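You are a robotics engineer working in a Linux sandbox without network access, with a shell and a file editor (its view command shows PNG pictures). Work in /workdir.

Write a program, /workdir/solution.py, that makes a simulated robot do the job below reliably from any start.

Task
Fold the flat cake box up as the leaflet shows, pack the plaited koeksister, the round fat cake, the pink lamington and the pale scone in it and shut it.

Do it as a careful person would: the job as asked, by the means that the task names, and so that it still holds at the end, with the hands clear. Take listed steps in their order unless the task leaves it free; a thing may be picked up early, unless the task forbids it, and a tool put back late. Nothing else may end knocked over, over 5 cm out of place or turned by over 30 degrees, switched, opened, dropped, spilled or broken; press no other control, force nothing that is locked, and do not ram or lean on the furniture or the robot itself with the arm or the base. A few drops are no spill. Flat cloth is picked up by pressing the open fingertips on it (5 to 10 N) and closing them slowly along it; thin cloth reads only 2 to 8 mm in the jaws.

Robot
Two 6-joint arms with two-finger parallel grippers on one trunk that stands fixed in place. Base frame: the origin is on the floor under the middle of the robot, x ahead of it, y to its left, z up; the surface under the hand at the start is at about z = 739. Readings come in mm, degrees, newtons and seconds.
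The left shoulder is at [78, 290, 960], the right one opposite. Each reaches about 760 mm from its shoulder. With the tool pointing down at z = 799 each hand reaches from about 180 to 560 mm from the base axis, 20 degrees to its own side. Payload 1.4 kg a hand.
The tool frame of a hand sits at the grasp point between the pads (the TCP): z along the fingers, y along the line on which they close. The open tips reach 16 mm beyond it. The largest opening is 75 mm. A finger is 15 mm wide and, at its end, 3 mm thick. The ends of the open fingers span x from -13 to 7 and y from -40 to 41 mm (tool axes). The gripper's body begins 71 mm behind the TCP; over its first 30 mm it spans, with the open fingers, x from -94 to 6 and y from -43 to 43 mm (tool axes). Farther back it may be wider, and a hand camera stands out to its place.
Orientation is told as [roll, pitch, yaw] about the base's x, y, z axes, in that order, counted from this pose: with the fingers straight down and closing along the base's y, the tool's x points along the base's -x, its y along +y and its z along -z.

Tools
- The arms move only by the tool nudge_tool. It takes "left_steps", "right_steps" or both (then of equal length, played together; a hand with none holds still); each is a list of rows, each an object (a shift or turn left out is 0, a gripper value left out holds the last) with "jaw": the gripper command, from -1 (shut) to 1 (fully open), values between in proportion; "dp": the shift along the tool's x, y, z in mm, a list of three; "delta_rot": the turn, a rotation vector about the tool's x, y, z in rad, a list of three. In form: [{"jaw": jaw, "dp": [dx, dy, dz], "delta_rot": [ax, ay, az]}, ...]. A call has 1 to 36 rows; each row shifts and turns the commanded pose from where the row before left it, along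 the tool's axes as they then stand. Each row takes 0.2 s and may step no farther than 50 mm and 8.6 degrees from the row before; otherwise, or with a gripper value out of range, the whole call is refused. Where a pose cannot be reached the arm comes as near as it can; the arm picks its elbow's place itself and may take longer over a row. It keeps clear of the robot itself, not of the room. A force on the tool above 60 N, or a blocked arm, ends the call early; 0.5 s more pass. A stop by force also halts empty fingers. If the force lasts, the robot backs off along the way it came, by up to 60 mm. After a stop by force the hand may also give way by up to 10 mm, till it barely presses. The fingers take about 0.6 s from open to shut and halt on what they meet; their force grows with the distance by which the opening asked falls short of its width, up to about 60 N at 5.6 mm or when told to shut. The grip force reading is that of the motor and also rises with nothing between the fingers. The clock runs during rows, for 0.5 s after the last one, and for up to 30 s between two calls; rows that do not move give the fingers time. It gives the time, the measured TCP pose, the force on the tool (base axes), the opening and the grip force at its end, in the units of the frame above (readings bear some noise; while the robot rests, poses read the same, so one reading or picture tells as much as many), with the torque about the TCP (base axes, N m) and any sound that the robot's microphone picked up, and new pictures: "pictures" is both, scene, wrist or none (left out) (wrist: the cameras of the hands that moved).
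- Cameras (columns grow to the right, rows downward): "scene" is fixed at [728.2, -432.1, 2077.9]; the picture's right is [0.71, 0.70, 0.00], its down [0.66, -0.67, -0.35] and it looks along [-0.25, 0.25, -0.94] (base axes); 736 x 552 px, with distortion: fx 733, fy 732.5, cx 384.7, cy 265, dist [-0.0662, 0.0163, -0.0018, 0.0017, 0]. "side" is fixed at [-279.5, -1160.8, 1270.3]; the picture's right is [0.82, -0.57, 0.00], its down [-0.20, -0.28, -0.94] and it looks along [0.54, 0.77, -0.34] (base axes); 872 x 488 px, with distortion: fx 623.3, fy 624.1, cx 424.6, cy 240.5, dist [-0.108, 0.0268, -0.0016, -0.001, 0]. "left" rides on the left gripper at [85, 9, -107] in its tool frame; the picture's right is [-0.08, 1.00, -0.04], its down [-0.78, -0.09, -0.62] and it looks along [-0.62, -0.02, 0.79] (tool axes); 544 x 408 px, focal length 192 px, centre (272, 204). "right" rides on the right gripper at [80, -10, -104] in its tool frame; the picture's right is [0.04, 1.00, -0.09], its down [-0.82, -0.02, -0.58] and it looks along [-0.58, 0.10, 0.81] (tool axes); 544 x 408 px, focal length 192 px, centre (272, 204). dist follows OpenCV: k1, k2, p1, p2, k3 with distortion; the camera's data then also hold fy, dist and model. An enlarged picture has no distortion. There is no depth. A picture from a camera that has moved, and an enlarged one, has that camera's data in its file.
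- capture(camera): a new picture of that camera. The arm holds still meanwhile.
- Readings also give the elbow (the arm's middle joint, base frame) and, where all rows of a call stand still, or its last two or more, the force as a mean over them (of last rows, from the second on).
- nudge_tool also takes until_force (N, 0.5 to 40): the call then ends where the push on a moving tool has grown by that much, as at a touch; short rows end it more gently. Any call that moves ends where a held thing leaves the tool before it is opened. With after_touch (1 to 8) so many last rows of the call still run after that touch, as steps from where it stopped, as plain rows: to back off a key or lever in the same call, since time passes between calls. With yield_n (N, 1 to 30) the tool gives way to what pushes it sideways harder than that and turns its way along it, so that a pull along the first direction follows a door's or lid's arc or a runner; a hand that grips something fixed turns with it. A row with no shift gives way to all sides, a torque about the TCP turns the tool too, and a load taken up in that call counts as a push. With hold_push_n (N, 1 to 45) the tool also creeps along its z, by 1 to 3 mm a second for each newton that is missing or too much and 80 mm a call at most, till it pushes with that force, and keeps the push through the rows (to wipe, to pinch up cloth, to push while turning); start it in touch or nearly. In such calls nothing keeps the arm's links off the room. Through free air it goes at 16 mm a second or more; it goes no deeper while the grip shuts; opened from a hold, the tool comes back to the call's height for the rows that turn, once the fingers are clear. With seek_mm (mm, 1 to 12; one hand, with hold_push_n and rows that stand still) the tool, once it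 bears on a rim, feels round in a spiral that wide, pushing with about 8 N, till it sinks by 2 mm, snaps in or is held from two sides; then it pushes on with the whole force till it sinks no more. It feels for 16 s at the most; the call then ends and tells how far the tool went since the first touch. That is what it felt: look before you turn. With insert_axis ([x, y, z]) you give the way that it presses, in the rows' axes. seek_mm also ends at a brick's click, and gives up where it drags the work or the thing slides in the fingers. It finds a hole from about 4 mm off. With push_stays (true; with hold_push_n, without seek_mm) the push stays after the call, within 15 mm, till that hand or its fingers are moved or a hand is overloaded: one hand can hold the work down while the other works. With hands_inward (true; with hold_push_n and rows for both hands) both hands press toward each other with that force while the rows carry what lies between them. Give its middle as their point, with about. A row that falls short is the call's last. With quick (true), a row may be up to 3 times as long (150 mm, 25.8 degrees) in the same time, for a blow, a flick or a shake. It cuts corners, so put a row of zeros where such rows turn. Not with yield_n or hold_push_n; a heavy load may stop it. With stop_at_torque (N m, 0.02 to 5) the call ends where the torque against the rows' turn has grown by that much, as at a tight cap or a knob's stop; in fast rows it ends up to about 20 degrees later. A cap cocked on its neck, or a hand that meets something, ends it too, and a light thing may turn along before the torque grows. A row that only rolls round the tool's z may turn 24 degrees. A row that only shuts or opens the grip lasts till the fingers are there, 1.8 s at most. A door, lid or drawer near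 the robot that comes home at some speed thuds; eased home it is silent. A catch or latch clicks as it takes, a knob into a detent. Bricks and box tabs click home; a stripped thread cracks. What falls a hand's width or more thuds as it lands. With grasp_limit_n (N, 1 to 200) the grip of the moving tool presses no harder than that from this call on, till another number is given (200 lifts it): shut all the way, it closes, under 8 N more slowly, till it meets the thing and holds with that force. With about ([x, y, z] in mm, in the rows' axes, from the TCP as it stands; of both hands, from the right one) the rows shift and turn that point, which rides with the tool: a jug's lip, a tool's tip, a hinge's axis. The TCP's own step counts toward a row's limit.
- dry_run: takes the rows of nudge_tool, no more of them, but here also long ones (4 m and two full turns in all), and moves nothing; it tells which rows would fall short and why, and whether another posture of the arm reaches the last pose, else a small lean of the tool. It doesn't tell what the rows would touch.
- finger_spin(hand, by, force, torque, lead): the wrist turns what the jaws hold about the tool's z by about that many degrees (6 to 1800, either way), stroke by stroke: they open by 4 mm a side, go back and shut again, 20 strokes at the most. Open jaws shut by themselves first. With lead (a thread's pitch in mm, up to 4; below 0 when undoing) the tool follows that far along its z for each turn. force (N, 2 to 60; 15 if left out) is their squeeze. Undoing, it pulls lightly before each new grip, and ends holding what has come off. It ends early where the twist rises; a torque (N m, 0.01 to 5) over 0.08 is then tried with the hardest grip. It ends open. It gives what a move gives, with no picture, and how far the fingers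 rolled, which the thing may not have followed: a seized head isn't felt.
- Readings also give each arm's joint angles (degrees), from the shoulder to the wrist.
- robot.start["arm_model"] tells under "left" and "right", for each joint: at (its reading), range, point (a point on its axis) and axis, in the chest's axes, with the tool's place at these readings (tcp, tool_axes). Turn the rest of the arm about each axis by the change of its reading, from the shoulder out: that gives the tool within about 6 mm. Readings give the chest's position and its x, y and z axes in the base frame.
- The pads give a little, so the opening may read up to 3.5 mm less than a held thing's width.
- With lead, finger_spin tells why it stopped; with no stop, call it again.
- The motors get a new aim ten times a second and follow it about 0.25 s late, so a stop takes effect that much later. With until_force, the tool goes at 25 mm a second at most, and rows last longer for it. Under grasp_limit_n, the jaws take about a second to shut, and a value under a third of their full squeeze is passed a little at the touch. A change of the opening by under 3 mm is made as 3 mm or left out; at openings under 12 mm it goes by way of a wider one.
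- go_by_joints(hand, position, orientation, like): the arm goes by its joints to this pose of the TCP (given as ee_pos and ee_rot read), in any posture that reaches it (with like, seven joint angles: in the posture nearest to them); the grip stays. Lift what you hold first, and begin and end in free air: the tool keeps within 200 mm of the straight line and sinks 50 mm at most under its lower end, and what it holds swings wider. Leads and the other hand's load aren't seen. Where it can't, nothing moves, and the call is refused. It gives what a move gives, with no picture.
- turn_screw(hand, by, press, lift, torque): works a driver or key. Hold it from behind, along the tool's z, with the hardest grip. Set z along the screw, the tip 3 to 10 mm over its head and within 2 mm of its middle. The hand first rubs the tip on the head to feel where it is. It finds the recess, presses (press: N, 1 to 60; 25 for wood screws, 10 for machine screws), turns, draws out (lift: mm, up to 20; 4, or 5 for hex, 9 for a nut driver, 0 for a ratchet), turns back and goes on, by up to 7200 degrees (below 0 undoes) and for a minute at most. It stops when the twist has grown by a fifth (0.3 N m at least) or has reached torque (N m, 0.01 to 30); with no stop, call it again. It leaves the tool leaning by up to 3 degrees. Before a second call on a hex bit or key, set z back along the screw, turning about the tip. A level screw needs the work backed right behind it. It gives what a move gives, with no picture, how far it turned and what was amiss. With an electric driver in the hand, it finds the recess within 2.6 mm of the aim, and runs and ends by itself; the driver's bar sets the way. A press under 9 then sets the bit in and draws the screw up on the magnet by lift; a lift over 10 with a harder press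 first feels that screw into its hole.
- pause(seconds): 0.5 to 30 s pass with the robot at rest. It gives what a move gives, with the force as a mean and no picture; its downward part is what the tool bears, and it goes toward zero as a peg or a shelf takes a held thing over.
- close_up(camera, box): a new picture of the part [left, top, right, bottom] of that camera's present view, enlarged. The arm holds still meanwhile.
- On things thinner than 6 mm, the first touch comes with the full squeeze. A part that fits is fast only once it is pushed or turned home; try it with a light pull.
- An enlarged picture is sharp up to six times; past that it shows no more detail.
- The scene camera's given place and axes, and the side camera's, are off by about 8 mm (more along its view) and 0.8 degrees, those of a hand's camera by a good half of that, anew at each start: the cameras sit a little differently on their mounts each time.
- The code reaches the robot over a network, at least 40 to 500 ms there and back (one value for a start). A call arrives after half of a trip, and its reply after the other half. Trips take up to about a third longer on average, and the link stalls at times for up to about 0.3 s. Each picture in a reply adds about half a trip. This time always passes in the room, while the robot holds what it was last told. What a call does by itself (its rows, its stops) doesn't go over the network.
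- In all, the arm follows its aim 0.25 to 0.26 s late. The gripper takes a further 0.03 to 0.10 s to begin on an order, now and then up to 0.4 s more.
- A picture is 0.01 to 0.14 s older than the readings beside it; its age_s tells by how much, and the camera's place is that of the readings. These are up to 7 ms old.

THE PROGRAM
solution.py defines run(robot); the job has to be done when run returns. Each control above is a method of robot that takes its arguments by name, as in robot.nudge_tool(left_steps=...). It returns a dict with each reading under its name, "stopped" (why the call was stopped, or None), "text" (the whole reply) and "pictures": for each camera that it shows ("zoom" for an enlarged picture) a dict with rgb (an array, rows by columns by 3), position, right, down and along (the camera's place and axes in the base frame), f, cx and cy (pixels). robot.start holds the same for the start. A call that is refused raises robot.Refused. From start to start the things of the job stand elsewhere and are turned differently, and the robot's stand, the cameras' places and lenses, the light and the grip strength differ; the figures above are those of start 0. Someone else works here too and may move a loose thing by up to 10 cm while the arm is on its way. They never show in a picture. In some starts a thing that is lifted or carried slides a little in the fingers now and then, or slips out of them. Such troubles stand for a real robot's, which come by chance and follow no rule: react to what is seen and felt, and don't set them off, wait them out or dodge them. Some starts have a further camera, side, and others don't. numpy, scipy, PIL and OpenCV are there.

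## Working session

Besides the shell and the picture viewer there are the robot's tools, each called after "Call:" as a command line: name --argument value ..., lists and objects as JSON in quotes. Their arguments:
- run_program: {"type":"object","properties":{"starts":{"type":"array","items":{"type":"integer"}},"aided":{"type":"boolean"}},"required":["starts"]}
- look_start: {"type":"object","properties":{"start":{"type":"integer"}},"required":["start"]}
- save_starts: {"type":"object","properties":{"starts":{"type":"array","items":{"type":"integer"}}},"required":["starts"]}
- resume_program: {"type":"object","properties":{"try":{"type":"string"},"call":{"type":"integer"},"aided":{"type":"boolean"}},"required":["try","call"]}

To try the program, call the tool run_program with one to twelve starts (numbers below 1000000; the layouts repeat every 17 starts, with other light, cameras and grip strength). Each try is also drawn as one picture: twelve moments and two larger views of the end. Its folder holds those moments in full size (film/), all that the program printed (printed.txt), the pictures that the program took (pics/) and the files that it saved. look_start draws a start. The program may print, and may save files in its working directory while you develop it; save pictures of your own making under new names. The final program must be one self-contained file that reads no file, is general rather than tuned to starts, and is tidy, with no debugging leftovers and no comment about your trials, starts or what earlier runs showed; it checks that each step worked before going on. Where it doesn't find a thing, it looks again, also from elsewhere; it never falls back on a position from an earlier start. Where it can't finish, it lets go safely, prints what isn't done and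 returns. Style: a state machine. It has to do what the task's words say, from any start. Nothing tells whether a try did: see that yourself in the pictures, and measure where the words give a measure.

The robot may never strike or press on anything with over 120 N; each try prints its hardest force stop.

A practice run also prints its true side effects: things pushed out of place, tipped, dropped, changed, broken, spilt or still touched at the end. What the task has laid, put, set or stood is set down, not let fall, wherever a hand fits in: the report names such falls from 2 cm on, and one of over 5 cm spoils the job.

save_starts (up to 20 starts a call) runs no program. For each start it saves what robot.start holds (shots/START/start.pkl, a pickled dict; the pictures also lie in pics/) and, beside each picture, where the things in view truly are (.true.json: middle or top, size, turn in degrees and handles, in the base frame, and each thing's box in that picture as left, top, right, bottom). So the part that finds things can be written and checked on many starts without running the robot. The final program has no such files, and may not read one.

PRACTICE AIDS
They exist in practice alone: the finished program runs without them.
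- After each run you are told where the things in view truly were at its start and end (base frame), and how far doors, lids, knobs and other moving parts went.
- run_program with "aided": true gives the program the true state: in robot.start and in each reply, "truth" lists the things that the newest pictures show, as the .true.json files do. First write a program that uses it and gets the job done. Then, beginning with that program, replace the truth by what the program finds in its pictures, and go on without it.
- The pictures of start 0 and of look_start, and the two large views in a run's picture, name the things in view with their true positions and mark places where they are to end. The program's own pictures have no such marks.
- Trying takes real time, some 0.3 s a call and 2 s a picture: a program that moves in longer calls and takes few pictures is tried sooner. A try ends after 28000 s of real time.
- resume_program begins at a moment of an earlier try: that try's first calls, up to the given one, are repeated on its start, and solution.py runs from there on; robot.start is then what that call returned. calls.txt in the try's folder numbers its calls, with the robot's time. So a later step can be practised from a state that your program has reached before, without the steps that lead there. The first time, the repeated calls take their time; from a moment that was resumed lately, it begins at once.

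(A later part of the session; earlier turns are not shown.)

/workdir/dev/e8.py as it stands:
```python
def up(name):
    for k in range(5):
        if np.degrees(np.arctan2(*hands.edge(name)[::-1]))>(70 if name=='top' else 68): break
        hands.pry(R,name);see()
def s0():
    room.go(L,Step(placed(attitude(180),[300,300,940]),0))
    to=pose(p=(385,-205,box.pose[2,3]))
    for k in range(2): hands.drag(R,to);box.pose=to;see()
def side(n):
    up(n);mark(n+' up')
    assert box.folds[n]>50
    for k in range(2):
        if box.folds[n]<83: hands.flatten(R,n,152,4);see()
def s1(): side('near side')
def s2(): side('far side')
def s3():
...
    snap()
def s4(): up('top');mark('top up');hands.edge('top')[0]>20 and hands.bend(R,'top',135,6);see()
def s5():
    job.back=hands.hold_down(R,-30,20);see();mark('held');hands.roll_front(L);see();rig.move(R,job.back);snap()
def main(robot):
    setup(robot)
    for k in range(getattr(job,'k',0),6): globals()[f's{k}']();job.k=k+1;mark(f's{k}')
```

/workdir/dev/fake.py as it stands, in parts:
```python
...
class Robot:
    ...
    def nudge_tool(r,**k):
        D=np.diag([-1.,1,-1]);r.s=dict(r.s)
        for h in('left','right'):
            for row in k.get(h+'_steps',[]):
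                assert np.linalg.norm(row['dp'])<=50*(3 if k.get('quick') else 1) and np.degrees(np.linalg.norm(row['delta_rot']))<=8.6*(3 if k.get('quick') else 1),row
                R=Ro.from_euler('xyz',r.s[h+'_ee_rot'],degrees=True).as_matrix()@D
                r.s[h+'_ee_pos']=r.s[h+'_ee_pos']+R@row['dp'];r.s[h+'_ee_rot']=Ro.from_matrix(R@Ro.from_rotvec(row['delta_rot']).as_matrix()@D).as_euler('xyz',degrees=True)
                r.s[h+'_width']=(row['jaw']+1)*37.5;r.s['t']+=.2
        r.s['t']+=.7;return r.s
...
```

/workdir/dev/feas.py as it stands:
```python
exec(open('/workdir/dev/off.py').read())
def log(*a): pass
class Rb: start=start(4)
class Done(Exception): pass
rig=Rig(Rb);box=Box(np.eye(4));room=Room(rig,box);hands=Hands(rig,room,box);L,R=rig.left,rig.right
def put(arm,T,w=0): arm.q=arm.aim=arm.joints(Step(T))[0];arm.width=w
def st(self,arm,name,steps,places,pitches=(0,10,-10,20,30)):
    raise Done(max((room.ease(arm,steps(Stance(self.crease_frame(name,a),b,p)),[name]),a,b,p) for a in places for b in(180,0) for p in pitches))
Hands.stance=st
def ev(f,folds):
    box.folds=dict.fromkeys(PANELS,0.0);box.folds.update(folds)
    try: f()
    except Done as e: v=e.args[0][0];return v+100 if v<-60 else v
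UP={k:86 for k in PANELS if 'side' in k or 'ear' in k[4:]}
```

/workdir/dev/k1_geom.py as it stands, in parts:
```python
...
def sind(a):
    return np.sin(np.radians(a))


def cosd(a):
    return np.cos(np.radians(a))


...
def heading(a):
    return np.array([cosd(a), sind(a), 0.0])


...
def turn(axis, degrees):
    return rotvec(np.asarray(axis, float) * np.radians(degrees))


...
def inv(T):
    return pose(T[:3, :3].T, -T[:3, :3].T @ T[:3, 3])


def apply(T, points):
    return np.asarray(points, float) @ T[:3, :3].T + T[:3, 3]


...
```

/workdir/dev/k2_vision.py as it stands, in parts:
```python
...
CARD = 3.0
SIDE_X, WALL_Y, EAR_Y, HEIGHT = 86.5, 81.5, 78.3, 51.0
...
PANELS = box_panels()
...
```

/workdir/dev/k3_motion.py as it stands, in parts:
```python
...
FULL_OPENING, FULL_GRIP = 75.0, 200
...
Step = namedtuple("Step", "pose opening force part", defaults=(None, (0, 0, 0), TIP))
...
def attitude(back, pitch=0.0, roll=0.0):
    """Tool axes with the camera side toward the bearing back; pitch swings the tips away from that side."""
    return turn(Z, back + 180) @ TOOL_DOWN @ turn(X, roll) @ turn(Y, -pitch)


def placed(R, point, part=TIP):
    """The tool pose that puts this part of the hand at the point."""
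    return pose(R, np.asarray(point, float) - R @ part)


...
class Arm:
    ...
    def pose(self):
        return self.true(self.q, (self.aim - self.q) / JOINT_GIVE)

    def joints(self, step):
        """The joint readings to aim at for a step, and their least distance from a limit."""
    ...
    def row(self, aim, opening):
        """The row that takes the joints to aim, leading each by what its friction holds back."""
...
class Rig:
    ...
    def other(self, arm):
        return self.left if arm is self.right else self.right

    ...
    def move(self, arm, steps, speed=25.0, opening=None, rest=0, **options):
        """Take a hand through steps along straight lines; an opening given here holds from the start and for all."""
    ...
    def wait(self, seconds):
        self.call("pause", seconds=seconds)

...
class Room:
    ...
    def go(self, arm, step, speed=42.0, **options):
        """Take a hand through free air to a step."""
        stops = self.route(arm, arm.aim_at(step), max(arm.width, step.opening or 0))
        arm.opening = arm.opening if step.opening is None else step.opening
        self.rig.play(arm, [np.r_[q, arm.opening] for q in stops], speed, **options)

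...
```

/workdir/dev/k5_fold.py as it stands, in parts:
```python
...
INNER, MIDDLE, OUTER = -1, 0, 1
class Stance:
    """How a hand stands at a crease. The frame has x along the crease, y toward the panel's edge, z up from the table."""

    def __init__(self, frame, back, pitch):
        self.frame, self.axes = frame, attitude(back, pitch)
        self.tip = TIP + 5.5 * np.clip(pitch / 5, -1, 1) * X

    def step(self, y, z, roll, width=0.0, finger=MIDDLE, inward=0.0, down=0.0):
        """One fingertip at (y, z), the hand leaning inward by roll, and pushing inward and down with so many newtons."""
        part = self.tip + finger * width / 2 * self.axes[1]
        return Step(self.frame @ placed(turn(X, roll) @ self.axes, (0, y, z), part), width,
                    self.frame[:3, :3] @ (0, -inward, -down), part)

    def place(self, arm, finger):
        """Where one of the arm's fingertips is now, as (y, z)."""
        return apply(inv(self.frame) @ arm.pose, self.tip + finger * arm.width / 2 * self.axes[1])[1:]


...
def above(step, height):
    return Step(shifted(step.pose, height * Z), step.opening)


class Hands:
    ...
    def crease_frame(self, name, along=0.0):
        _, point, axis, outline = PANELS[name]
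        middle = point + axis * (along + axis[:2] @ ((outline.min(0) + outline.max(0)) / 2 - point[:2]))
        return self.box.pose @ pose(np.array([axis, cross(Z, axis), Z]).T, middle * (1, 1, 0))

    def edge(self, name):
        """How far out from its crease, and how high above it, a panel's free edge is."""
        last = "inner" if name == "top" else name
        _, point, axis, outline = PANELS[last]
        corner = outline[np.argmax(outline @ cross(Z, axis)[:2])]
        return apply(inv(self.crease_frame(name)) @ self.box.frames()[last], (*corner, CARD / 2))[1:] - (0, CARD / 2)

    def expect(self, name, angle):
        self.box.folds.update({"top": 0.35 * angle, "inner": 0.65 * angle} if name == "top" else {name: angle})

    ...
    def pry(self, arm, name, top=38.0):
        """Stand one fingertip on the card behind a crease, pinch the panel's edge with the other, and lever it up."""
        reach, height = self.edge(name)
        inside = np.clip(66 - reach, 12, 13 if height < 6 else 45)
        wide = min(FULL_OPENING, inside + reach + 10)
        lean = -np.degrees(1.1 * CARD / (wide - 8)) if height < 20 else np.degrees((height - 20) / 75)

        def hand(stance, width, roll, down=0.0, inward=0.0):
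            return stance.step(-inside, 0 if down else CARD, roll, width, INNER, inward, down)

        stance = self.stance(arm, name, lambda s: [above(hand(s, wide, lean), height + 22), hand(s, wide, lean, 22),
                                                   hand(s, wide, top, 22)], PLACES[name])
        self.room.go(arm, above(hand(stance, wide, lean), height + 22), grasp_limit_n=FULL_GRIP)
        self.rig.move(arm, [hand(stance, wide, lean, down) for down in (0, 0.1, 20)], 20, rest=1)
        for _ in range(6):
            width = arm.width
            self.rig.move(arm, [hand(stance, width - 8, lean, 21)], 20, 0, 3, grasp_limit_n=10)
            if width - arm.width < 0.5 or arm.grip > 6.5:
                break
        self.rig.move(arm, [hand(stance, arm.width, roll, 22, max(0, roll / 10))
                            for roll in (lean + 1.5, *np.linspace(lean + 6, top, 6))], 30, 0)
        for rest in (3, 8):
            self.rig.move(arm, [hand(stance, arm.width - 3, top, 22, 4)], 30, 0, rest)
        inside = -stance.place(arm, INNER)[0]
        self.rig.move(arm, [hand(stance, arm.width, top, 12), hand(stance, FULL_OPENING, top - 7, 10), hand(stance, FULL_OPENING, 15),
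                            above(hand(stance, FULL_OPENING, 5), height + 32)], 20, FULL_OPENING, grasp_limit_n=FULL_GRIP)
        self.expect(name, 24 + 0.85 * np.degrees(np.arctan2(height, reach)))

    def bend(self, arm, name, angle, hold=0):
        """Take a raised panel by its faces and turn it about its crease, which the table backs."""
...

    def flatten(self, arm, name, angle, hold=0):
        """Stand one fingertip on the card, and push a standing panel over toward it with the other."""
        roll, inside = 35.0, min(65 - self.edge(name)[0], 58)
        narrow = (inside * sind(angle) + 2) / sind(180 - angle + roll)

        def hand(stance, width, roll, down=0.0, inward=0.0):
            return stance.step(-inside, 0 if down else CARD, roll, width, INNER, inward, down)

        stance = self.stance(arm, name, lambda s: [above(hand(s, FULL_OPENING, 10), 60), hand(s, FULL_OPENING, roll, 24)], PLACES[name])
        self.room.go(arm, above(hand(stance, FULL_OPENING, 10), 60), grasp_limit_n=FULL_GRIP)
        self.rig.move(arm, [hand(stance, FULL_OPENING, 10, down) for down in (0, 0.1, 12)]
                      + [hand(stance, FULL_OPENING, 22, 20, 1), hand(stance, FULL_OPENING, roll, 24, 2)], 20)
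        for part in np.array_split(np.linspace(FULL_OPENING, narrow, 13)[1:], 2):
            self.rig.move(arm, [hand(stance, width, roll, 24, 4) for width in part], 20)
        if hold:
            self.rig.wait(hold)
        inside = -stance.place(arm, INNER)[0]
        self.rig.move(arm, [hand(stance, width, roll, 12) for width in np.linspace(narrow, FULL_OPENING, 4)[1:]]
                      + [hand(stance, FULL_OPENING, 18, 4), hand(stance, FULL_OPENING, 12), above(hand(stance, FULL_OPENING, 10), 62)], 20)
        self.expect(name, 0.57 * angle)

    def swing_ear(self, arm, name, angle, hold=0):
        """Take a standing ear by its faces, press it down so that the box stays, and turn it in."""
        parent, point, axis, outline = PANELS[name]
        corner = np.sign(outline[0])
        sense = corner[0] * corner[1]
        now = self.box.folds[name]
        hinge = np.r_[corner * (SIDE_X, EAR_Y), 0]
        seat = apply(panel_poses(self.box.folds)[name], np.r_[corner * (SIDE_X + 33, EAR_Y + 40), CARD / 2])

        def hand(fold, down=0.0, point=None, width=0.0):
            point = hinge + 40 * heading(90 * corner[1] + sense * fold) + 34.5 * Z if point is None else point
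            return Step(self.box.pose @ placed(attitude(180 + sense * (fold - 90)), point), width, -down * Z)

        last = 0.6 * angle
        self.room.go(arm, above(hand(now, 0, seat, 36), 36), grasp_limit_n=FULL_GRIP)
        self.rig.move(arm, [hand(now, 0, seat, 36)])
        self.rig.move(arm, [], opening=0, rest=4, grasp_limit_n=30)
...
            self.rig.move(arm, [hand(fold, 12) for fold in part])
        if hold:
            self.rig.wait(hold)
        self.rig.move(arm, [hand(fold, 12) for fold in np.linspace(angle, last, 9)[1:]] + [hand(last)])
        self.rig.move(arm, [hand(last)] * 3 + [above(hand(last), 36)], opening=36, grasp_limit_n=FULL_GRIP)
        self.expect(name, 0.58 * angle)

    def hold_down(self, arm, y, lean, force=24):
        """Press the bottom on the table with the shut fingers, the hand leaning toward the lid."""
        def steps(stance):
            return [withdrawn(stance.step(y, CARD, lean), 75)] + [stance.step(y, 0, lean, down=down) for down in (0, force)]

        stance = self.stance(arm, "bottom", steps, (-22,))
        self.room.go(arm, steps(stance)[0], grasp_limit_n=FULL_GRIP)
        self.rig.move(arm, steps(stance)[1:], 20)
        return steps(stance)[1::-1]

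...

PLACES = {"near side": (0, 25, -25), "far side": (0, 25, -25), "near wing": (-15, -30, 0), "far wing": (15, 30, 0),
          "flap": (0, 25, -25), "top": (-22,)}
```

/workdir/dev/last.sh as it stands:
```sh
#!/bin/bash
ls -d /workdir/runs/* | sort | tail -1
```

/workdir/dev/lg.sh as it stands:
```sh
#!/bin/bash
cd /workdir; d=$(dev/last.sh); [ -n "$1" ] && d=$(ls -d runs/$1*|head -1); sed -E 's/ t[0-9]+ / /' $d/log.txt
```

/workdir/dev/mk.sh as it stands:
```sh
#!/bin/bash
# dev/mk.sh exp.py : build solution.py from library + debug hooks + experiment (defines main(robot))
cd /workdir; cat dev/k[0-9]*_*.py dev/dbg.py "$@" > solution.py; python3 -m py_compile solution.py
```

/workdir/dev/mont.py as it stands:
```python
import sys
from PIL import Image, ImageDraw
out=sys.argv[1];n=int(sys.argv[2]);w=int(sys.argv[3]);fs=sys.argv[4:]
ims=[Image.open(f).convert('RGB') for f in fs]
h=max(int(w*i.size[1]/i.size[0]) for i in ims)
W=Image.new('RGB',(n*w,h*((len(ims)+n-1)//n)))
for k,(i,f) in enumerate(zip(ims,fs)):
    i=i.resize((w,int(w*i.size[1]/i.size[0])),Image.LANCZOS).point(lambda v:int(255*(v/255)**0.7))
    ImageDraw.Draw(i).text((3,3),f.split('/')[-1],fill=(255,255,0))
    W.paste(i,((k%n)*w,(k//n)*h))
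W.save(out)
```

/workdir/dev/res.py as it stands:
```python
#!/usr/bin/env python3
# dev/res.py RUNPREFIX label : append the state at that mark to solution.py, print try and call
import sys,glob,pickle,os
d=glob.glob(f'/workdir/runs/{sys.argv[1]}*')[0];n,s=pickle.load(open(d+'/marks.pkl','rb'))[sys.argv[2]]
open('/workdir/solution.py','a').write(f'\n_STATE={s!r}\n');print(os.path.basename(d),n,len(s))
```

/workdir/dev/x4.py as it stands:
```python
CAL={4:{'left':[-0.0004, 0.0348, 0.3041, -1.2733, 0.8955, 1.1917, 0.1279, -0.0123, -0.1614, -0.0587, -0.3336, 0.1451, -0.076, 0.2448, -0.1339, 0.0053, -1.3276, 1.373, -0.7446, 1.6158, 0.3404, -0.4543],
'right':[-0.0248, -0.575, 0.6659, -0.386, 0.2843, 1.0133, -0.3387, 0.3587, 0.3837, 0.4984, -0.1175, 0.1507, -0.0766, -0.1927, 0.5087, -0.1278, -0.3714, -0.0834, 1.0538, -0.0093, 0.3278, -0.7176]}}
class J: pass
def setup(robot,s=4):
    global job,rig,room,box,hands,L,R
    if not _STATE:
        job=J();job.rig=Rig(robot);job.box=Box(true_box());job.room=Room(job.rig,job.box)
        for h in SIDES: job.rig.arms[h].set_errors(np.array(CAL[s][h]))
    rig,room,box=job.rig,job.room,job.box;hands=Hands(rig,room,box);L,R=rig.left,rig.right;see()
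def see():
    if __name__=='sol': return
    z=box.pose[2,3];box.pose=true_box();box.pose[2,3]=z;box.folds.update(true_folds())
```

Call:
resume_program --try "024_start4" --call 9 --aided true

```text
start 4: the program ran to its end; ended at 89 s after 35 calls; force stops 0; side effects: none; picture: runs/025_start4/film.png
truly, at the start (base frame, mm): flat cake box middle [428.0, -132.0, 735.0], turned -179.0 degrees; plaited koeksister middle [394.0, 350.0, 748.0], turned -134.0 degrees; flat cake box inside top [428.0, -134.0, 737.0], turned -179.0 degrees; round fat cake middle [446.0, 316.0, 752.0], turned 173.0 degrees; pink lamington middle [529.0, 281.0, 751.0], turned 37.0 degrees; pale scone middle [607.0, 281.0, 752.0], turned 91.0 degrees; flat cake box right front ear middle [314.0, -28.0, 735.0], turned to -0.0 degrees (shut 90.0, open 0.0); flat cake box right side middle [316.0, -135.0, 735.0], turned to 0.0 degrees (shut 90.0, open 0.0); flat cake box front wall middle [425.0, -25.0, 735.0], turned to -0.0 degrees (shut 90.0, open 0.0); flat cake box wall top middle [425.0, 4.0, 735.0], turned to -0.0 degrees (shut 90.0, open 0.0); flat cake box inner wall middle [424.0, 32.0, 735.0], turned to -0.0 degrees (shut 90.0, open 0.0); flat cake box right back ear middle [319.0, -242.0, 735.0], turned to 0.0 degrees (shut 90.0, open 0.0); flat cake box back wall middle [431.0, -239.0, 735.0], turned to -0.0 degrees (shut 90.0, open 0.0); flat cake box left front ear middle [537.0, -22.0, 735.0], turned to -0.0 degrees (shut 90.0, open 0.0); flat cake box left side middle [540.0, -129.0, 735.0], turned to 0.0 degrees (shut 90.0, open 0.0); enamel cake tray middle [509.0, 306.0, 740.0], turned -106.0 degrees
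truly, at the end (base frame, mm): flat cake box middle [398.0, -195.0, 735.0], turned -179.0 degrees; plaited koeksister middle [394.0, 350.0, 748.0], turned -134.0 degrees; flat cake box inside top [398.0, -197.0, 737.0], turned -179.0 degrees; round fat cake middle [446.0, 316.0, 752.0], turned 173.0 degrees; pink lamington middle [529.0, 281.0, 751.0], turned 37.0 degrees; pale scone middle [607.0, 281.0, 752.0], turned 91.0 degrees; flat cake box right side middle [294.0, -196.0, 754.0], turned to 47.5 degrees (shut 90.0, open 0.0); flat cake box right back ear middle [295.0, -303.0, 754.0], turned to 0.0 degrees (shut 90.0, open 0.0); flat cake box right front ear middle [293.0, -89.0, 754.0], turned to 0.0 degrees (shut 90.0, open 0.0); flat cake box back wall middle [399.0, -303.0, 735.0], turned to -0.0 degrees (shut 90.0, open 0.0); flat cake box front wall middle [397.0, -88.0, 735.0], turned to 0.0 degrees (shut 90.0, open 0.0); flat cake box wall top middle [397.0, -59.0, 735.0], turned to -0.0 degrees (shut 90.0, open 0.0); flat cake box inner wall middle [396.0, -31.0, 735.0], turned to -0.0 degrees (shut 90.0, open 0.0); flat cake box right lid wing middle [298.0, -409.0, 735.0], turned to 0.0 degrees (shut 90.0, open 0.0); flat cake box left side middle [510.0, -194.0, 735.0], turned to 0.0 degrees (shut 90.0, open 0.0); flat cake box lid middle [400.0, -405.0, 735.0], turned to 0.0 degrees (shut 90.0, open 0.0)
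truly, parts that move: flat cake box right front ear turns from 90 (shut) to 0 (open) degrees: -0 at the start, -0 to -0 on the way, 0 at the end; flat cake box right side turns from 90 (shut) to 0 (open) degrees: 0 at the start, 0 to 88.8 on the way, 47.5 at the end; flat cake box front wall turns from 90 (shut) to 0 (open) degrees: -0 at the start, -0 to 0.1 on the way, 0 at the end; flat cake box wall top turns from 90 (shut) to 0 (open) degrees: -0 at the start, -0 to -0 on the way, -0 at the end; flat cake box inner wall turns from 90 (shut) to 0 (open) degrees: -0 at the start, -0 to -0 on the way, -0 at the end; flat cake box right back ear turns from 90 (shut) to 0 (open) degrees: 0 at the start, 0 to 0 on the way, 0 at the end; flat cake box back wall turns from 90 (shut) to 0 (open) degrees: -0 at the start, -0 to 0.1 on the way, -0 at the end; flat cake box left front ear turns from 90 (shut) to 0 (open) degrees: -0 at the start, -0 to -0 on the way, 0 at the end
job.k=k+1;mark(f's{k}')
                                          ~~~~~~~~~~~~~~~~~~^^
  File "solution.py", line 1017, in s1
    def s1(): side('near side')
              ~~~~^^^^^^^^^^^^^
  File "solution.py", line 1014, in side
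    assert box.folds[n]>50
           ^^^^^^^^^^^^^^^
AssertionError
```

```bash
cd /workdir; dev/lg.sh | grep -v stance | grep -E 'S[0-9]|E-?[0-9]|==|[FTI][0-9]+|\||rror|rouble' | head -120
```

```text
#10 r[-111 -6 24] F[0 0 1] w75 |393,-196 y0
#12 r[-104 -8 3] F[-2 1 24] w63 g10 |393,-196 y1
#13 r[-102 -9 25] F[-8 -3 24] w55 g9 |395,-196 y0 nS49
#14 r[-102 -10 26] F[-5 0 23] w55 g8 nS50
#16 r[-119 -7 40] F[4 3 -1] w74 nS25
#19 r[-99 -3 4] F[-2 2 23] w66 g7 |394,-195 y0
#20 r[-92 -3 23] F[-7 0 23] w53 g8 nS77
#21 r[-101 -3 24] F[-5 -1 20] w49 g7 |399,-196 y0 nS71
#23 r[-118 -1 60] F[2 0 -2] w74 nS38
#26 r[-93 -3 9] F[-1 1 22] w71 g11 |398,-195 y0 nS39
#27 r[-87 -3 24] F[-3 1 20] w55 g7 nS82
#28 r[-90 -4 25] F[-4 1 20] w51 g8 nS81
#30 r[-108 0 69] F[-2 -4 0] w75 |398,-196 y0 nS44
#32 r[-93 -1 10] F[-3 0 24] w74 |398,-195 y0
#33 r[-92 -1 11] F[-2 1 24] w71 g11 nS46
#34 r[-83 -2 24] F[-4 2 18] w54 g6 nS86
#35 r[-89 -3 25] F[-5 1 21] w51 g8 nS83
#37 r[-108 1 75] F[1 0 -1] w75 |398,-195 y1 nS46
#40 r[-91 -2 12] F[0 1 23] w71 g12 nS48
#41 r[-82 -3 23] F[-6 0 21] w55 g6 nS89
#42 r[-91 -4 25] F[-4 0 21] w49 g9 nS83
#43 r[-93 -3 25] F[-6 0 20] w49 g8 nS82
#44 r[-112 0 75] F[3 1 -4] w75 nS48
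== near side up 44 cpu 0.7
AssertionError
== end 44 cpu 0.7
```

```bash
cd /workdir && cat > /tmp/f1.py <<'E'
exec(open('/workdir/dev/feas.py').read())
print('bend 140/150 from 42: nS fS nW fW Fl')
for x,y,psi in [(360,-215,0),(380,-215,0),(400,-215,0),(420,-215,0),(380,-150,0),(380,-280,0),(400,-280,0),(380,-215,15),(390,-215,-15),(400,-150,-10),(380,-280,15)]:
    box.pose=pose(turn(Z,psi),(x,y,742));put(L,placed(attitude(180),[300,300,940]));o=[]
    for n in('near side','far side','near wing','far wing','flap'):
        o.append('%3.0f %3.0f %3.0f'%tuple(ev(lambda:hands.bend(R,n,a),{n:42}) for a in(120,140,150)))
    print(x,y,'%3d'%psi,' | '.join(o))
box.pose=pose(turn(Z,0),(390,-215,742))
for n in('near side','far side','near wing','far wing','flap'):
  for b in (180,0):
    s=Stance(hands.crease_frame(n),b,0)
    print(n,b,*[R.joints(s.step(0,10,r))[0].round() for r in(-14,60)])
E
python3 /tmp/f1.py
```

```text
bend 140/150 from 42: nS fS nW fW Fl
360 -215   0   0   0  -8 |  12  12   3 |   6   6  -1 |  16  16   3 |  43  39  24
380 -215   0  19   8  -6 |   5   5   4 |  25  10  -8 |   9   9   6 |  45  44  24
400 -215   0  24   5 -12 | -10 -10 -10 |  26   6 -13 |  -3  -3  -3 |  45  43  24
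420 -215   0  22   0 -18 | -32 -32 -32 |  23   0 -20 | -26 -26 -26 |  48  44  24
380 -150   0  19  12  -6 |   6   6   6 |  25   7  -7 |   6   6   6 |  47  43  24
380 -280   0  17   8  -7 |   2   2   2 |  25  13  -8 |   9   9   9 |  44  37  23
400 -280   0  20   4 -12 | -14 -14 -14 |  30   7 -15 | -11 -11 -11 |  45  42  21
380 -215  15  13   6 -10 |  -4  -4  -4 |  32  10 -12 |  -6  -6  -6 |  42  41  21
390 -215 -15  29  13   4 |  16  16   9 |  -3  -3 -13 |  13  13  -6 |  33  33  24
400 -150 -10  31  17   1 |  11  11  10 |   9   9  -2 |   8   8   7 |  51  40  24
380 -280  15  13   7  -1 |   6   6   5 |  35  15  -8 |  -7  -7  -7 |  27  27  16
near side 180 [ 33.  16. 146.   6.   7. -58.] [ 18.  76.  62.  88. -16. -81.]
near side 0 [ 12.  10. 155.   2.   3. 101.] [ 6. 73. 70. 88. -5. 93.]
far side 180 [ 5. 59. 67. 68. -1. 95.] [  9.  50. 149. -79.   8.  95.]
far side 0 [ 16.  64.  58.  72.  -4. -75.] [ 27.  49. 143. -69.  23. -76.]
near wing 180 [ -21.   12.  152.    3.   -5. -111.] [-11.  75.  66.  88.  10. -95.]
near wing 0 [-39.  20. 140.  10.  -8.  51.] [-22.  81.  52.  88.  20.  79.]
far wing 180 [-20.  66.  54.  74.   5.  70.] [-33.  48. 139. -63. -28.  71.]
far wing 0 [-10.  59.  66.  68.   2. -99.] [-17.  50. 148. -77. -15. -99.]
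flap 180 [-41.  41. 102.  46. -10. 118.] [ -8.  43. 135. -11.  59. 118.]
flap 0 [-33.  54.  77.  57. -11. -34.] [ -6.  51. 110.   8.  60. -13.]
```

```bash
cd /workdir && python3 - <<'E'
p='/workdir/dev/k5_fold.py';s=open(p).read()
s=s.replace(" if height < 20 else np.degrees((height - 20) / 75)","")
s=s.replace('''        self.rig.move(arm, [hand(stance, arm.width, roll, 22, max(0, roll / 10))
                            for roll in (lean + 1.5, *np.linspace(lean + 6, top, 6))], 30, 0)
        for rest in (3, 8):
            self.rig.move(arm, [hand(stance, arm.width - 3, top, 22, 4)], 30, 0, rest)
''','''        self.rig.move(arm, [hand(stance, arm.width - inside * roll / 55, roll, 22, max(0, roll / 12))
                            for roll in (lean + 1.5, *np.linspace(lean + 6, top, 6))], 30, 0)
        self.rig.wait(3)
''').replace("[hand(stance, arm.width, top, 12), hand(stance, FULL_OPENING, top - 7, 10)","[hand(stance, arm.width + 15, top - 2, 12), hand(stance, FULL_OPENING, top - 9, 10)")
a=s.index("    def flatten(");b=s.index("    def swing_ear(")
s=s[:a]+'''    def flatten(self, arm, name, angle, hold=0):
        """Stand one fingertip on the card, and push a standing panel over toward it with the other."""
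        reach, height = self.edge(name)
        inside, top = min(67 - reach, 58), 35.0
        first = np.clip(np.degrees(np.arctan2(height, reach)) - 65, -2, 15)

        def hand(stance, width, roll, down=0.0, inward=0.0):
            return stance.step(-inside, 0 if down else CARD, roll, width, INNER, inward, down)

        def pushed(stance, fold):
            roll = np.clip(fold - 72, first, top)
            slant = 90 + roll - fold
            touch = np.hypot(reach, height) * sind(slant) if slant > 0 else inside * sind(roll) * np.tan(np.radians(slant))
            return hand(stance, min(FULL_OPENING, inside * cosd(roll) + touch + 1.5), roll, 24, roll / 9)

        stance = self.stance(arm, name, lambda s: [above(hand(s, FULL_OPENING, first), 62), pushed(s, angle)], PLACES[name])
        self.room.go(arm, above(hand(stance, FULL_OPENING, first), height + 14), grasp_limit_n=FULL_GRIP)
        self.rig.move(arm, [hand(stance, FULL_OPENING, first, down) for down in (0, 0.1, 20)], 20)
        folds = np.arange(angle, np.degrees(np.arctan2(height, reach)) - 10, -7)[::-1]
        for part in np.array_split(folds, 3):
            self.rig.move(arm, [pushed(stance, fold) for fold in part], 30)
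        if hold:
            self.rig.wait(hold)
        inside = -stance.place(arm, INNER)[0]
        self.rig.move(arm, [hand(stance, width, top - 3, 12) for width in np.linspace(arm.width, FULL_OPENING, 4)[1:]]
                      + [hand(stance, FULL_OPENING, 18, 4), hand(stance, FULL_OPENING, 12), above(hand(stance, FULL_OPENING, 8), 62)], 20)
        self.expect(name, 0.57 * angle)

'''+s[b:]
open(p,'w').write(s)
p='/workdir/dev/e8.py';s=open(p).read()
s=s.replace("(70 if name=='top' else 68)","(50 if name=='top' else 53)").replace("hands.flatten(R,n,152,4)","hands.flatten(R,n,152 if box.folds[n]>66 else 130,4)")
open(p,'w').write(s)
p='/workdir/dev/fake.py';s=open(p).read()
s=s.replace("(row['jaw']+1)*37.5;","(row['jaw']+1)*37.5 or 50*(r.lim==10);").replace("r.s=dict(r.s)\n","r.s=dict(r.s);r.lim=k.get('grasp_limit_n',r.lim)\n").replace("    def __init__","    lim=200\n    def __init__")
open(p,'w').write(s)
E
dev/mk.sh dev/x4.py dev/e8.py; python3 dev/fake.py; grep -v '^#' /tmp/fake/log.txt | tail -3; dev/res.py 024 s0
cat > dev/lf.sh <<'E'
#!/bin/bash
/workdir/dev/lg.sh $1 | grep -v stance | grep -E ' (nS|fS|[nf][FB]E|F|T|I|B|L|nW|fW|Fl)-?[0-9]+|^[^#]|\||!|STOP'
E
chmod +x dev/lf.sh
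```

```text
e, arm.aim_at(step))[0]
                                                              ~~~~~~~~~~^^^^^^
  File "/workdir/solution.py", line 545, in aim_at
    raise Trouble("the %s arm can't reach %s" % (self.side, step.pose[:3, 3].round()))
sol.Trouble: the right arm can't reach [ 265. -206.  760.]

sol.Trouble: the right arm can't reach [ 265. -206.  760.]

== end 71 cpu 1.2
024_start4 9 5988
```

Call:
resume_program --try "024_start4" --call 9 --aided true

```text
start 4: the program ran to its end; ended at 241 s after 81 calls; force stops 0; side effects: cake box inner is still touched; picture: runs/026_start4/film.png
truly, at the start (base frame, mm): flat cake box middle [428.0, -132.0, 735.0], turned -179.0 degrees; plaited koeksister middle [394.0, 350.0, 748.0], turned -134.0 degrees; flat cake box inside top [428.0, -134.0, 737.0], turned -179.0 degrees; round fat cake middle [446.0, 316.0, 752.0], turned 173.0 degrees; pink lamington middle [529.0, 281.0, 751.0], turned 37.0 degrees; pale scone middle [607.0, 281.0, 752.0], turned 91.0 degrees; flat cake box right front ear middle [314.0, -28.0, 735.0], turned to -0.0 degrees (shut 90.0, open 0.0); flat cake box right side middle [316.0, -135.0, 735.0], turned to 0.0 degrees (shut 90.0, open 0.0); flat cake box front wall middle [425.0, -25.0, 735.0], turned to -0.0 degrees (shut 90.0, open 0.0); flat cake box wall top middle [425.0, 4.0, 735.0], turned to -0.0 degrees (shut 90.0, open 0.0); flat cake box inner wall middle [424.0, 32.0, 735.0], turned to -0.0 degrees (shut 90.0, open 0.0); flat cake box right back ear middle [319.0, -242.0, 735.0], turned to 0.0 degrees (shut 90.0, open 0.0); flat cake box back wall middle [431.0, -239.0, 735.0], turned to -0.0 degrees (shut 90.0, open 0.0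); flat cake box left front ear middle [537.0, -22.0, 735.0], turned to -0.0 degrees (shut 90.0, open 0.0); flat cake box left side middle [540.0, -129.0, 735.0], turned to 0.0 degrees (shut 90.0, open 0.0); enamel cake tray middle [509.0, 306.0, 740.0], turned -106.0 degrees
truly, at the end (base frame, mm): flat cake box middle [251.0, -200.0, 720.0], turned 98.0 degrees; plaited koeksister middle [394.0, 350.0, 748.0], turned -134.0 degrees; flat cake box inside top [249.0, -200.0, 720.0], turned 98.0 degrees; round fat cake middle [446.0, 316.0, 752.0], turned 173.0 degrees; pink lamington middle [529.0, 281.0, 751.0], turned 37.0 degrees; pale scone middle [607.0, 281.0, 752.0], turned 91.0 degrees; flat cake box right front ear middle [305.0, -113.0, 802.0], turned to 28.5 degrees (shut 90.0, open 0.0); flat cake box wall top middle [358.0, -181.0, 802.0], turned to 0.1 degrees (shut 90.0, open 0.0); flat cake box inner wall middle [381.0, -178.0, 819.0], turned to 0.0 degrees (shut 90.0, open 0.0); flat cake box front wall middle [335.0, -185.0, 785.0], turned to -2.2 degrees (shut 90.0, open 0.0); flat cake box right side middle [223.0, -113.0, 736.0], turned to 84.6 degrees (shut 90.0, open 0.0); flat cake box left front ear middle [331.0, -279.0, 810.0], turned to -8.0 degrees (shut 90.0, open 0.0); flat cake box left side middle [247.0, -289.0, 744.0], turned to 84.6 degrees (shut 90.0, open 0.0); flat cake box right back ear middle [161.0, -152.0, 688.0], turned to 79.7 degrees (shut 90.0, open 0.0); flat cake box back wall middle [168.0, -214.0, 653.0], turned to -2.6 degrees (shut 90.0, open 0.0); flat cake box left back ear middle [177.0, -273.0, 694.0], turned to 79.8 degrees (shut 90.0, open 0.0)
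truly, parts that move: flat cake box right front ear turns from 90 (shut) to 0 (open) degrees: -0 at the start, -20.4 to 65.1 on the way, 28.5 at the end; flat cake box right side turns from 90 (shut) to 0 (open) degrees: 0 at the start, 0 to 143.5 on the way, 84.6 at the end; flat cake box front wall turns from 90 (shut) to 0 (open) degrees: -0 at the start, -2.2 to 1.4 on the way, -2.2 at the end; flat cake box wall top turns from 90 (shut) to 0 (open) degrees: -0 at the start, -0 to 0.1 on the way, 0.1 at the end; flat cake box inner wall turns from 90 (shut) to 0 (open) degrees: -0 at the start, -0 to -0 on the way, 0 at the end; flat cake box right back ear turns from 90 (shut) to 0 (open) degrees: 0 at the start, -20.3 to 139.1 on the way, 79.7 at the end; flat cake box back wall turns from 90 (shut) to 0 (open) degrees: -0 at the start, -2.8 to 1.4 on the way, -2.6 at the end; flat cake box left front ear turns from 90 (shut) to 0 (open) degrees: -0 at the start, -21.9 to -0 on the way, -8 at the end
ne 1026, in s3
    for n in('far back ear','near back ear','near front ear','far front ear'): hands.swing_ear(R,n,140,4);see();assert box.folds[n]>65
                                                                                                                       ^^^^^^^^^^^^^^^
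AssertionError
```

```bash
cd /workdir; dev/lf.sh | head -130
```

```text
#10 r[-110 -6 24] F[1 2 1] w75 |393,-196 y0
#12 r[-104 -8 2] F[-3 1 25] w63 g8 |393,-196 y1
#13 r[-99 -9 27] F[-4 -1 24] w57 g10 nS53
#15 r[-114 -3 39] F[4 1 -1] w75 nS27
#18 r[-97 -3 1] F[-2 0 25] w64 g9 |392,-195 y1
#19 r[-89 -3 23] F[-8 -2 22] w48 g7 nS87
#21 r[-106 0 61] F[3 3 -2] w75 nS48
#24 r[-86 -3 1] F[-4 0 24] w67 g6 |391,-195 y1
#26 r[-66 -3 13] F[-7 0 21] w21 g10 nS136 nFE-2 nBE-2
#27 nS138 nFE-7 nBE-7
#28 r[-95 0 75] F[-3 -1 0] w75 nS78 nFE-0 nBE-0
== near side up 28 cpu 0.5
#31 r[-64 -3 19] F[-6 0 24] w68 nS94
#32 r[-54 -3 21] F[-7 0 25] w48 nS122
#33 r[-50 -3 17] F[4 2 22] w32 g4 nS142 nFE-15 nBE-15
#34 nS144 nFE-20 nBE-20
#35 r[-75 -1 71] F[1 -1 -2] w75 nS84 nFE-7 nBE-7
== s1 35 cpu 0.6
#38 r[106 2 2] F[2 0 23] w60 g15 |393,-195 y1
#39 r[98 3 22] F[5 0 21] w55 g7 fS50
#41 r[112 3 40] F[-9 -1 1] w75 fS25
#44 r[100 1 3] F[3 -1 21] w61 g8 |394,-195 y1
#45 r[88 3 19] F[7 -1 18] w47 g7 fS82
#46 |393,-195 y1 fS81
#47 r[108 1 59] F[-5 0 0] w75 |393,-195 y0 fS44
#50 r[90 3 2] F[4 1 20] w61 g12 |395,-195 y0
#51 r[73 3 15] F[7 0 18] w38 fS107
#52 fS138 fFE-6 fBE-6
#53 r[98 0 74] F[-5 -1 -1] w75 fS76 fFE-0 fBE-0
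== far side up 53 cpu 0.8
#55 r[69 2 11] F[0 -1 23] w75 |394,-195 y0
#56 r[60 2 14] F[2 -1 25] w69 |395,-195 y0 fS92
#57 r[50 2 16] F[2 -2 28] w46 fS123
#58 r[46 2 13] F[1 -4 30] w31 g5 fS143 fFE-16 fBE-16
#59 fS144 fFE-22 fBE-22
#60 r[71 1 70] F[-1 -1 -2] w74 fS85 fFE-8 fBE-8
== s2 60 cpu 0.9
#63 r[92 -118 29] F[0 1 1] w2 g29 |396,-195 y0 TILT1 fS90
#64 r[66 -114 29] F[4 1 10] w2 g28 |397,-195 y0 TILT1 B1 fBE29
#65 r[48 -95 30] F[-1 -1 11] w2 g29 |397,-194 y0 TILT1 fBE66
#66 r[46 -70 31] F[3 0 10] w2 g29 |397,-194 y0 B0 fBE102
#67 r[59 -48 31] F[2 1 11] w2 g29 fS91 fBE139
#69 r[44 -83 32] F[-6 0 0] w2 g29 |396,-195 y0 fS90 fBE84
#70 r[44 -83 70] F[-7 0 -2] w36 fS85 fBE80
#73 r[-95 -119 32] F[0 0 0] w2 g29 |395,-195 y0 TILT1 nS89
#74 r[-67 -113 30] F[-2 -1 9] w2 g29 |394,-195 y0 TILT1 B1 nS90 nBE28
#75 r[-48 -95 30] F[1 -1 8] w2 g29 |394,-194 y0 TILT1 nBE65
#76 r[-44 -68 31] F[2 1 10] w2 g29 |393,-194 y0 TILT1 nBE102
#77 r[-59 -44 32] F[0 0 10] w2 g29 |393,-194 y0 B0 nBE139
#79 r[-43 -82 32] F[7 2 -4] w2 g29 |392,-194 y0 nS92 nBE84
#80 r[-43 -82 70] F[1 0 -2] w36 |393,-194 y0 nS85 nBE80
#83 r[-90 119 28] F[-2 -1 2] w2 g27 |390,-194 y1 TILT1 B-1 nS90
#84 r[-67 112 29] F[3 2 8] w2 g27 |390,-194 y0 TILT1 F1 nS91 nFE29
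#85 r[-56 103 29] F[0 2 10] w2 g27 |366,-211 y-14 TILT1 nS92 nFE50
#86 r[-53 99 30] F[1 5 7] w2 g27 |315,-230 y-41 F0 nFE60
#87 r[-51 96 29] F[-2 2 8] w2 g28 |253,-219 y-73 nFE65
#88 |253,-219 y-74
#89 r[-71 113 30] F[0 2 -2] w2 g26 |286,-232 y-58 TILT1 nS90 nFE26
#90 r[-81 105 76] F[1 0 -2] w36 |263,-218 y-75 TILT38 F-2 B-3 nS85 nFE28
Traceback (most recent call last):
  File "solution.py", line 993, in run
    main(robot)
    ~~~~^^^^^^^
  File "solution.py", line 1033, in main
    for k in range(getattr(job,'k',0),6): globals()[f's{k}']();job.k=k+1;mark(f's{k}')
                                          ~~~~~~~~~~~~~~~~~~^^
  File "solution.py", line 1026, in s3
    for n in('far back ear','near back ear','near front ear','far front ear'): hands.swing_ear(R,n,140,4);see();assert box.folds[n]>65
                                                                                                                       ^^^^^^^^^^^^^^^
AssertionError
== end 90 cpu 1.3
```

```bash
cd /workdir && python3 - <<'E'
p='/workdir/dev/k5_fold.py';s=open(p).read()
a=s.index("    def swing_ear(");b=s.index("    def hold_down(")
s=s[:a]+'''    def swing_ear(self, arm, name, angle, hold=0):
        """Take a standing ear by its faces, press its side wall on the table so that the box stays, and turn it in."""
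        side, _, _, outline = PANELS[name]
        corner = np.sign(outline[0])
        sense, now = corner[0] * corner[1], self.box.folds[name]
        hinge = self.box.pose @ pose(turn(PANELS[side][2], self.box.folds[side] - 90), np.r_[corner * (SIDE_X, EAR_Y), 0])
        seat = apply(hinge, (0, -35 * corner[1], 0))

        def hand(fold, down=0.0):
            T = hinge @ placed(attitude(180 + sense * (fold - 90)), 39 * heading(90 * corner[1] + sense * fold) + 34 * Z)
            return Step(T, 36, -down * Z, apply(inv(T), seat))

        last = 0.59 * angle
        self.room.go(arm, above(hand(now), 34), grasp_limit_n=FULL_GRIP)
        self.rig.move(arm, [hand(now)])
        self.rig.move(arm, [], opening=0, rest=4, grasp_limit_n=45)
        for part in np.array_split(np.linspace(now, angle, 21), 4):
            self.rig.move(arm, [hand(fold, 15) for fold in part], opening=0)
        if hold:
            self.rig.wait(hold)
        self.rig.move(arm, [hand(fold, 15) for fold in np.linspace(angle, last, 9)[1:]] + [hand(last)], opening=0)
        self.rig.move(arm, [hand(last)] * 3 + [above(hand(last), 34)], opening=36, grasp_limit_n=FULL_GRIP)
        self.expect(name, 0.58 * angle)

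'''+s[b:]
open(p,'w').write(s)
E
dev/mk.sh dev/x4.py dev/e8.py; dev/res.py 026 s2; python3 dev/fake.py; grep -v '^#' /tmp/fake/log.txt | tail -3; sed -n '1,2p;50,53p' runs/026*/calls.txt; tail -1 runs/026*/calls.txt
```

```text
026_start4 60 6084
stance front 11.4 [-15.   81.5   0. ] [-9.4  0.  -3.4]
== s5 147 cpu 1.3
== end 147 cpu 1.3
1 1.1 s nudge_tool
2 3.2 s nudge_tool
50 119.3 s nudge_tool
51 121.5 s nudge_tool
52 125.3 s pause
53 129.2 s nudge_tool
90 240.8 s nudge_tool
```

Call:
resume_program --try "026_start4" --call 60 --aided true

```text
start 4: the program ran to its end; ended at 380 s after 91 calls; force stops 0; side effects: none; picture: runs/027_start4/film.png
truly, at the start (base frame, mm): flat cake box middle [428.0, -132.0, 735.0], turned -179.0 degrees; plaited koeksister middle [394.0, 350.0, 748.0], turned -134.0 degrees; flat cake box inside top [428.0, -134.0, 737.0], turned -179.0 degrees; round fat cake middle [446.0, 316.0, 752.0], turned 173.0 degrees; pink lamington middle [529.0, 281.0, 751.0], turned 37.0 degrees; pale scone middle [607.0, 281.0, 752.0], turned 91.0 degrees; flat cake box right front ear middle [314.0, -28.0, 735.0], turned to -0.0 degrees (shut 90.0, open 0.0); flat cake box right side middle [316.0, -135.0, 735.0], turned to 0.0 degrees (shut 90.0, open 0.0); flat cake box front wall middle [425.0, -25.0, 735.0], turned to -0.0 degrees (shut 90.0, open 0.0); flat cake box wall top middle [425.0, 4.0, 735.0], turned to -0.0 degrees (shut 90.0, open 0.0); flat cake box inner wall middle [424.0, 32.0, 735.0], turned to -0.0 degrees (shut 90.0, open 0.0); flat cake box right back ear middle [319.0, -242.0, 735.0], turned to 0.0 degrees (shut 90.0, open 0.0); flat cake box back wall middle [431.0, -239.0, 735.0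], turned to -0.0 degrees (shut 90.0, open 0.0); flat cake box left front ear middle [537.0, -22.0, 735.0], turned to -0.0 degrees (shut 90.0, open 0.0); flat cake box left side middle [540.0, -129.0, 735.0], turned to 0.0 degrees (shut 90.0, open 0.0); enamel cake tray middle [509.0, 306.0, 740.0], turned -106.0 degrees
truly, at the end (base frame, mm): flat cake box middle [402.0, -205.0, 735.0], turned -176.0 degrees; plaited koeksister middle [394.0, 350.0, 748.0], turned -134.0 degrees; flat cake box inside top [402.0, -206.0, 737.0], turned -176.0 degrees; round fat cake middle [446.0, 316.0, 752.0], turned 173.0 degrees; pink lamington middle [529.0, 281.0, 751.0], turned 37.0 degrees; pale scone middle [607.0, 281.0, 752.0], turned 91.0 degrees; flat cake box right front ear middle [331.0, -119.0, 765.0], turned to 64.6 degrees (shut 90.0, open 0.0); flat cake box right back ear middle [345.0, -293.0, 765.0], turned to 78.7 degrees (shut 90.0, open 0.0); flat cake box back wall middle [410.0, -312.0, 735.0], turned to -0.0 degrees (shut 90.0, open 0.0); flat cake box inner wall middle [392.0, -60.0, 763.0], turned to 56.7 degrees (shut 90.0, open 0.0); flat cake box left back ear middle [469.0, -283.0, 763.0], turned to 80.1 degrees (shut 90.0, open 0.0); flat cake box front wall middle [395.0, -98.0, 736.0], turned to 0.6 degrees (shut 90.0, open 0.0); flat cake box right side middle [312.0, -211.0, 761.0], turned to 80.3 degrees (shut 90.0, open 0.0); flat cake box wall top middle [393.0, -69.0, 737.0], turned to 19.4 degrees (shut 90.0, open 0.0); flat cake box left front ear middle [456.0, -118.0, 764.0], turned to 80.9 degrees (shut 90.0, open 0.0); flat cake box left side middle [491.0, -198.0, 761.0], turned to 84.6 degrees (shut 90.0, open 0.0)
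truly, parts that move: flat cake box right front ear turns from 90 (shut) to 0 (open) degrees: -0 at the start, -20.4 to 139.5 on the way, 64.6 at the end; flat cake box right side turns from 90 (shut) to 0 (open) degrees: 0 at the start, 0 to 143.5 on the way, 80.3 at the end; flat cake box front wall turns from 90 (shut) to 0 (open) degrees: -0 at the start, -0.1 to 14.3 on the way, 0.6 at the end; flat cake box wall top turns from 90 (shut) to 0 (open) degrees: -0 at the start, -0 to 40.4 on the way, 19.4 at the end; flat cake box inner wall turns from 90 (shut) to 0 (open) degrees: -0 at the start, -0.1 to 98.2 on the way, 56.7 at the end; flat cake box right back ear turns from 90 (shut) to 0 (open) degrees: 0 at the start, -20.3 to 137.3 on the way, 78.7 at the end; flat cake box back wall turns from 90 (shut) to 0 (open) degrees: -0 at the start, -0.4 to 0.3 on the way, -0 at the end; flat cake box left front ear turns from 90 (shut) to 0 (open) degrees: -0 at the start, -21.9 to 139.9 on the way, 80.9 at the end
```

```bash
cd /workdir; dev/lf.sh | head -130
```

```text
#61 r[97 -115 67] F[9 0 0] w35 |395,-195 y0 nS84 fS85 nFE-7 fFE-8 nBE-7 fBE-8
#64 r[71 -113 34] F[-5 0 15] w2 g56 |394,-195 y0 fBE29
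#65 r[54 -94 36] F[2 1 12] w2 g56 fS84 fBE66
#66 r[51 -70 36] F[1 2 14] w2 g56 fBE102
#67 r[64 -48 34] F[3 1 12] w2 g56 fS85 fBE140
#69 r[50 -83 36] F[4 0 -2] w2 g56 fBE82
#70 r[50 -83 71] F[5 -1 -1] w36 |395,-195 y0 fBE81
#73 r[-96 -116 31] F[0 0 0] w2 g46 |394,-195 y0
#74 r[-73 -108 35] F[-3 1 14] w2 g46 |394,-195 y1 nBE28
#75 r[-56 -93 37] F[-4 2 14] w2 g46 |393,-194 y1 nBE64
#76 r[-52 -70 36] F[3 1 14] w2 g47 |392,-194 y2 nBE100
#77 r[-64 -48 36] F[2 1 12] w2 g47 |392,-193 y2 nBE137
#78 |392,-194 y2
#79 r[-51 -83 36] F[-4 -1 0] w2 g47 |391,-193 y2 nBE81
#80 r[-49 -82 72] F[-1 0 -2] w36 nBE80
#84 r[-72 108 34] F[1 0 12] w2 g56 |390,-193 y2 nFE28
#85 r[-58 93 35] F[2 2 13] w2 g56 nFE65
#86 r[-55 71 35] F[-3 0 10] w2 g56 nS86 nFE103
#87 r[-65 54 34] F[3 4 11] w2 g56 nFE140
#89 r[-55 84 35] F[0 0 -3] w2 g56 |391,-196 y2 TILT1 nFE83
#90 r[-51 83 72] F[-2 0 -4] w36 |392,-195 y2 nFE81
#93 r[95 118 32] F[1 0 0] w2 g55 |392,-196 y2
#94 r[71 114 35] F[-7 -4 13] w2 g56 fS83 fFE29
#95 r[55 96 37] F[-3 -1 14] w2 g56 fFE66
#96 r[52 72 37] F[4 1 14] w2 g56 fFE102
#97 r[64 51 35] F[-6 -3 14] w2 g56 fS84 fFE140
#99 r[52 84 39] F[-6 -2 -1] w2 g56 |392,-196 y2 TILT1 fS83 fFE83
#100 r[53 83 71] F[-5 -2 -1] w36 |392,-196 y2 fFE81
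== s3 101 cpu 1.0
#104 r[-21 154 1] F[2 1 22] w69 g11 |392,-195 y2
#105 r[-26 153 24] F[-2 6 26] w51 |398,-200 y4 T3 nS83 fS91 nFE78
#106 |398,-198 y4 nFE75 fFE79
#107 r[-22 170 37] F[-9 -4 1] w75 |399,-199 y4 nS82 fS85 nFE76 fFE77
#112 r[-21 146 26] F[0 3 24] w63 g9 T35 I24
#114 r[-21 159 45] F[-2 -2 -1] w75 T15 I8
#117 r[-22 153 2] F[0 -1 21] w67 g7 |399,-197 y4
#118 r[-23 146 24] F[1 3 23] w54 g8 |399,-199 y4 T40 I35
#119 T39 I36
#120 r[-22 162 60] F[-1 0 -4] w74 T18 I16 fFE74
#123 r[-23 149 2] F[0 -1 22] w69 g7 |399,-197 y4
#124 r[-22 137 22] F[-1 -1 24] w50 g5 T39 I51
#125 T20 I73
#126 r[-22 157 68] F[-4 -4 -1] w74 I38
== top up 126 cpu 1.3
#129 r[-22 143 15] F[-4 -2 1] w2 g30 |400,-202 y4 T24 I44
#130 r[-21 132 14] F[1 1 5] w2 g29 |402,-205 y5 T37 I98
#132 r[-23 141 14] F[-3 -3 1] w2 g29 |402,-205 y4 T22 I64
#133 r[-22 145 72] F[-5 -4 -1] w51 T20 I57
== s4 133 cpu 1.4
== held 135 cpu 1.4
#139 l[-31 100 52] F[-1 9 1] w75 g2 F12 T40 I89 fFE76
#140 l[-31 98 52] F[-1 11 0] w75 g2 F14 nFE78
#141 l[-31 35 99] F[1 -2 0] w74 F1 T19 I57 nS80 nFE81 fFE81
#149 l[-30 79 79] F[-6 12 -2] w40 nFE65
== s5 151 cpu 1.6
== end 151 cpu 1.6
```

```bash
cd /workdir && dev/lg.sh | sed -n '/== s4/,$p' | head -12; dev/lg.sh | sed -n '/== s3/,/#112/p'; ls runs/027*/pics; python3 dev/mont.py pics/m.png 2 700 $(ls runs/027*/pics/*zoom.png | head -2)
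```

```text
== s4 133 cpu 1.4
stance bottom 14.0 [-22.   0.   0.] [-10.   0.   0.]
#134 r[-22 -55 71] F[6 -1 -2] w0 g43
#135 r[-23 -31 4] F[-1 -3 27] w0 g43
== held 135 cpu 1.4
stance front 11.0 [-35.   81.5   0. ] [-9.4  0.  -3.4]
#136 l[-33 148 59] F[2 0 3] w74
#137 l[-33 146 26] F[-8 22 22] w74
#138 l[-35 144 23] F[-7 29 22] w75 g2
#139 l[-31 100 52] F[-1 9 1] w75 g2 F12 T40 I89 fFE76
#140 l[-31 98 52] F[-1 11 0] w75 g2 F14 nFE78
#141 l[-31 35 99] F[1 -2 0] w74 F1 T19 I57 nS80 nFE81 fFE81
== s3 101 cpu 1.0
stance top 14.0 [-22.  132.5   0. ] [-10.   0.   0.]
#102 r[-18 160 24] F[8 5 -2] w75
#103 r[-22 159 1] F[4 1 22] w75
#104 r[-21 154 1] F[2 1 22] w69 g11 |392,-195 y2
#105 r[-26 153 24] F[-2 6 26] w51 |398,-200 y4 T3 nS83 fS91 nFE78
#106 |398,-198 y4 nFE75 fFE79
#107 r[-22 170 37] F[-9 -4 1] w75 |399,-199 y4 nS82 fS85 nFE76 fFE77
stance top 14.0 [-22.  132.5   0. ] [-10.   0.   0.]
#108 r[-21 157 27] F[-5 -3 0] w75
#109 r[-22 157 2] F[1 -1 22] w75
#110 r[-21 154 2] F[1 1 22] w70 g6
#111 r[-21 154 2] F[2 2 20] w70 g7
#112 r[-21 146 26] F[0 3 24] w63 g9 T35 I24
135_zoom.json
135_zoom.png
181_zoom.json
181_zoom.png
187_zoom.json
187_zoom.png
191_zoom.json
191_zoom.png
```

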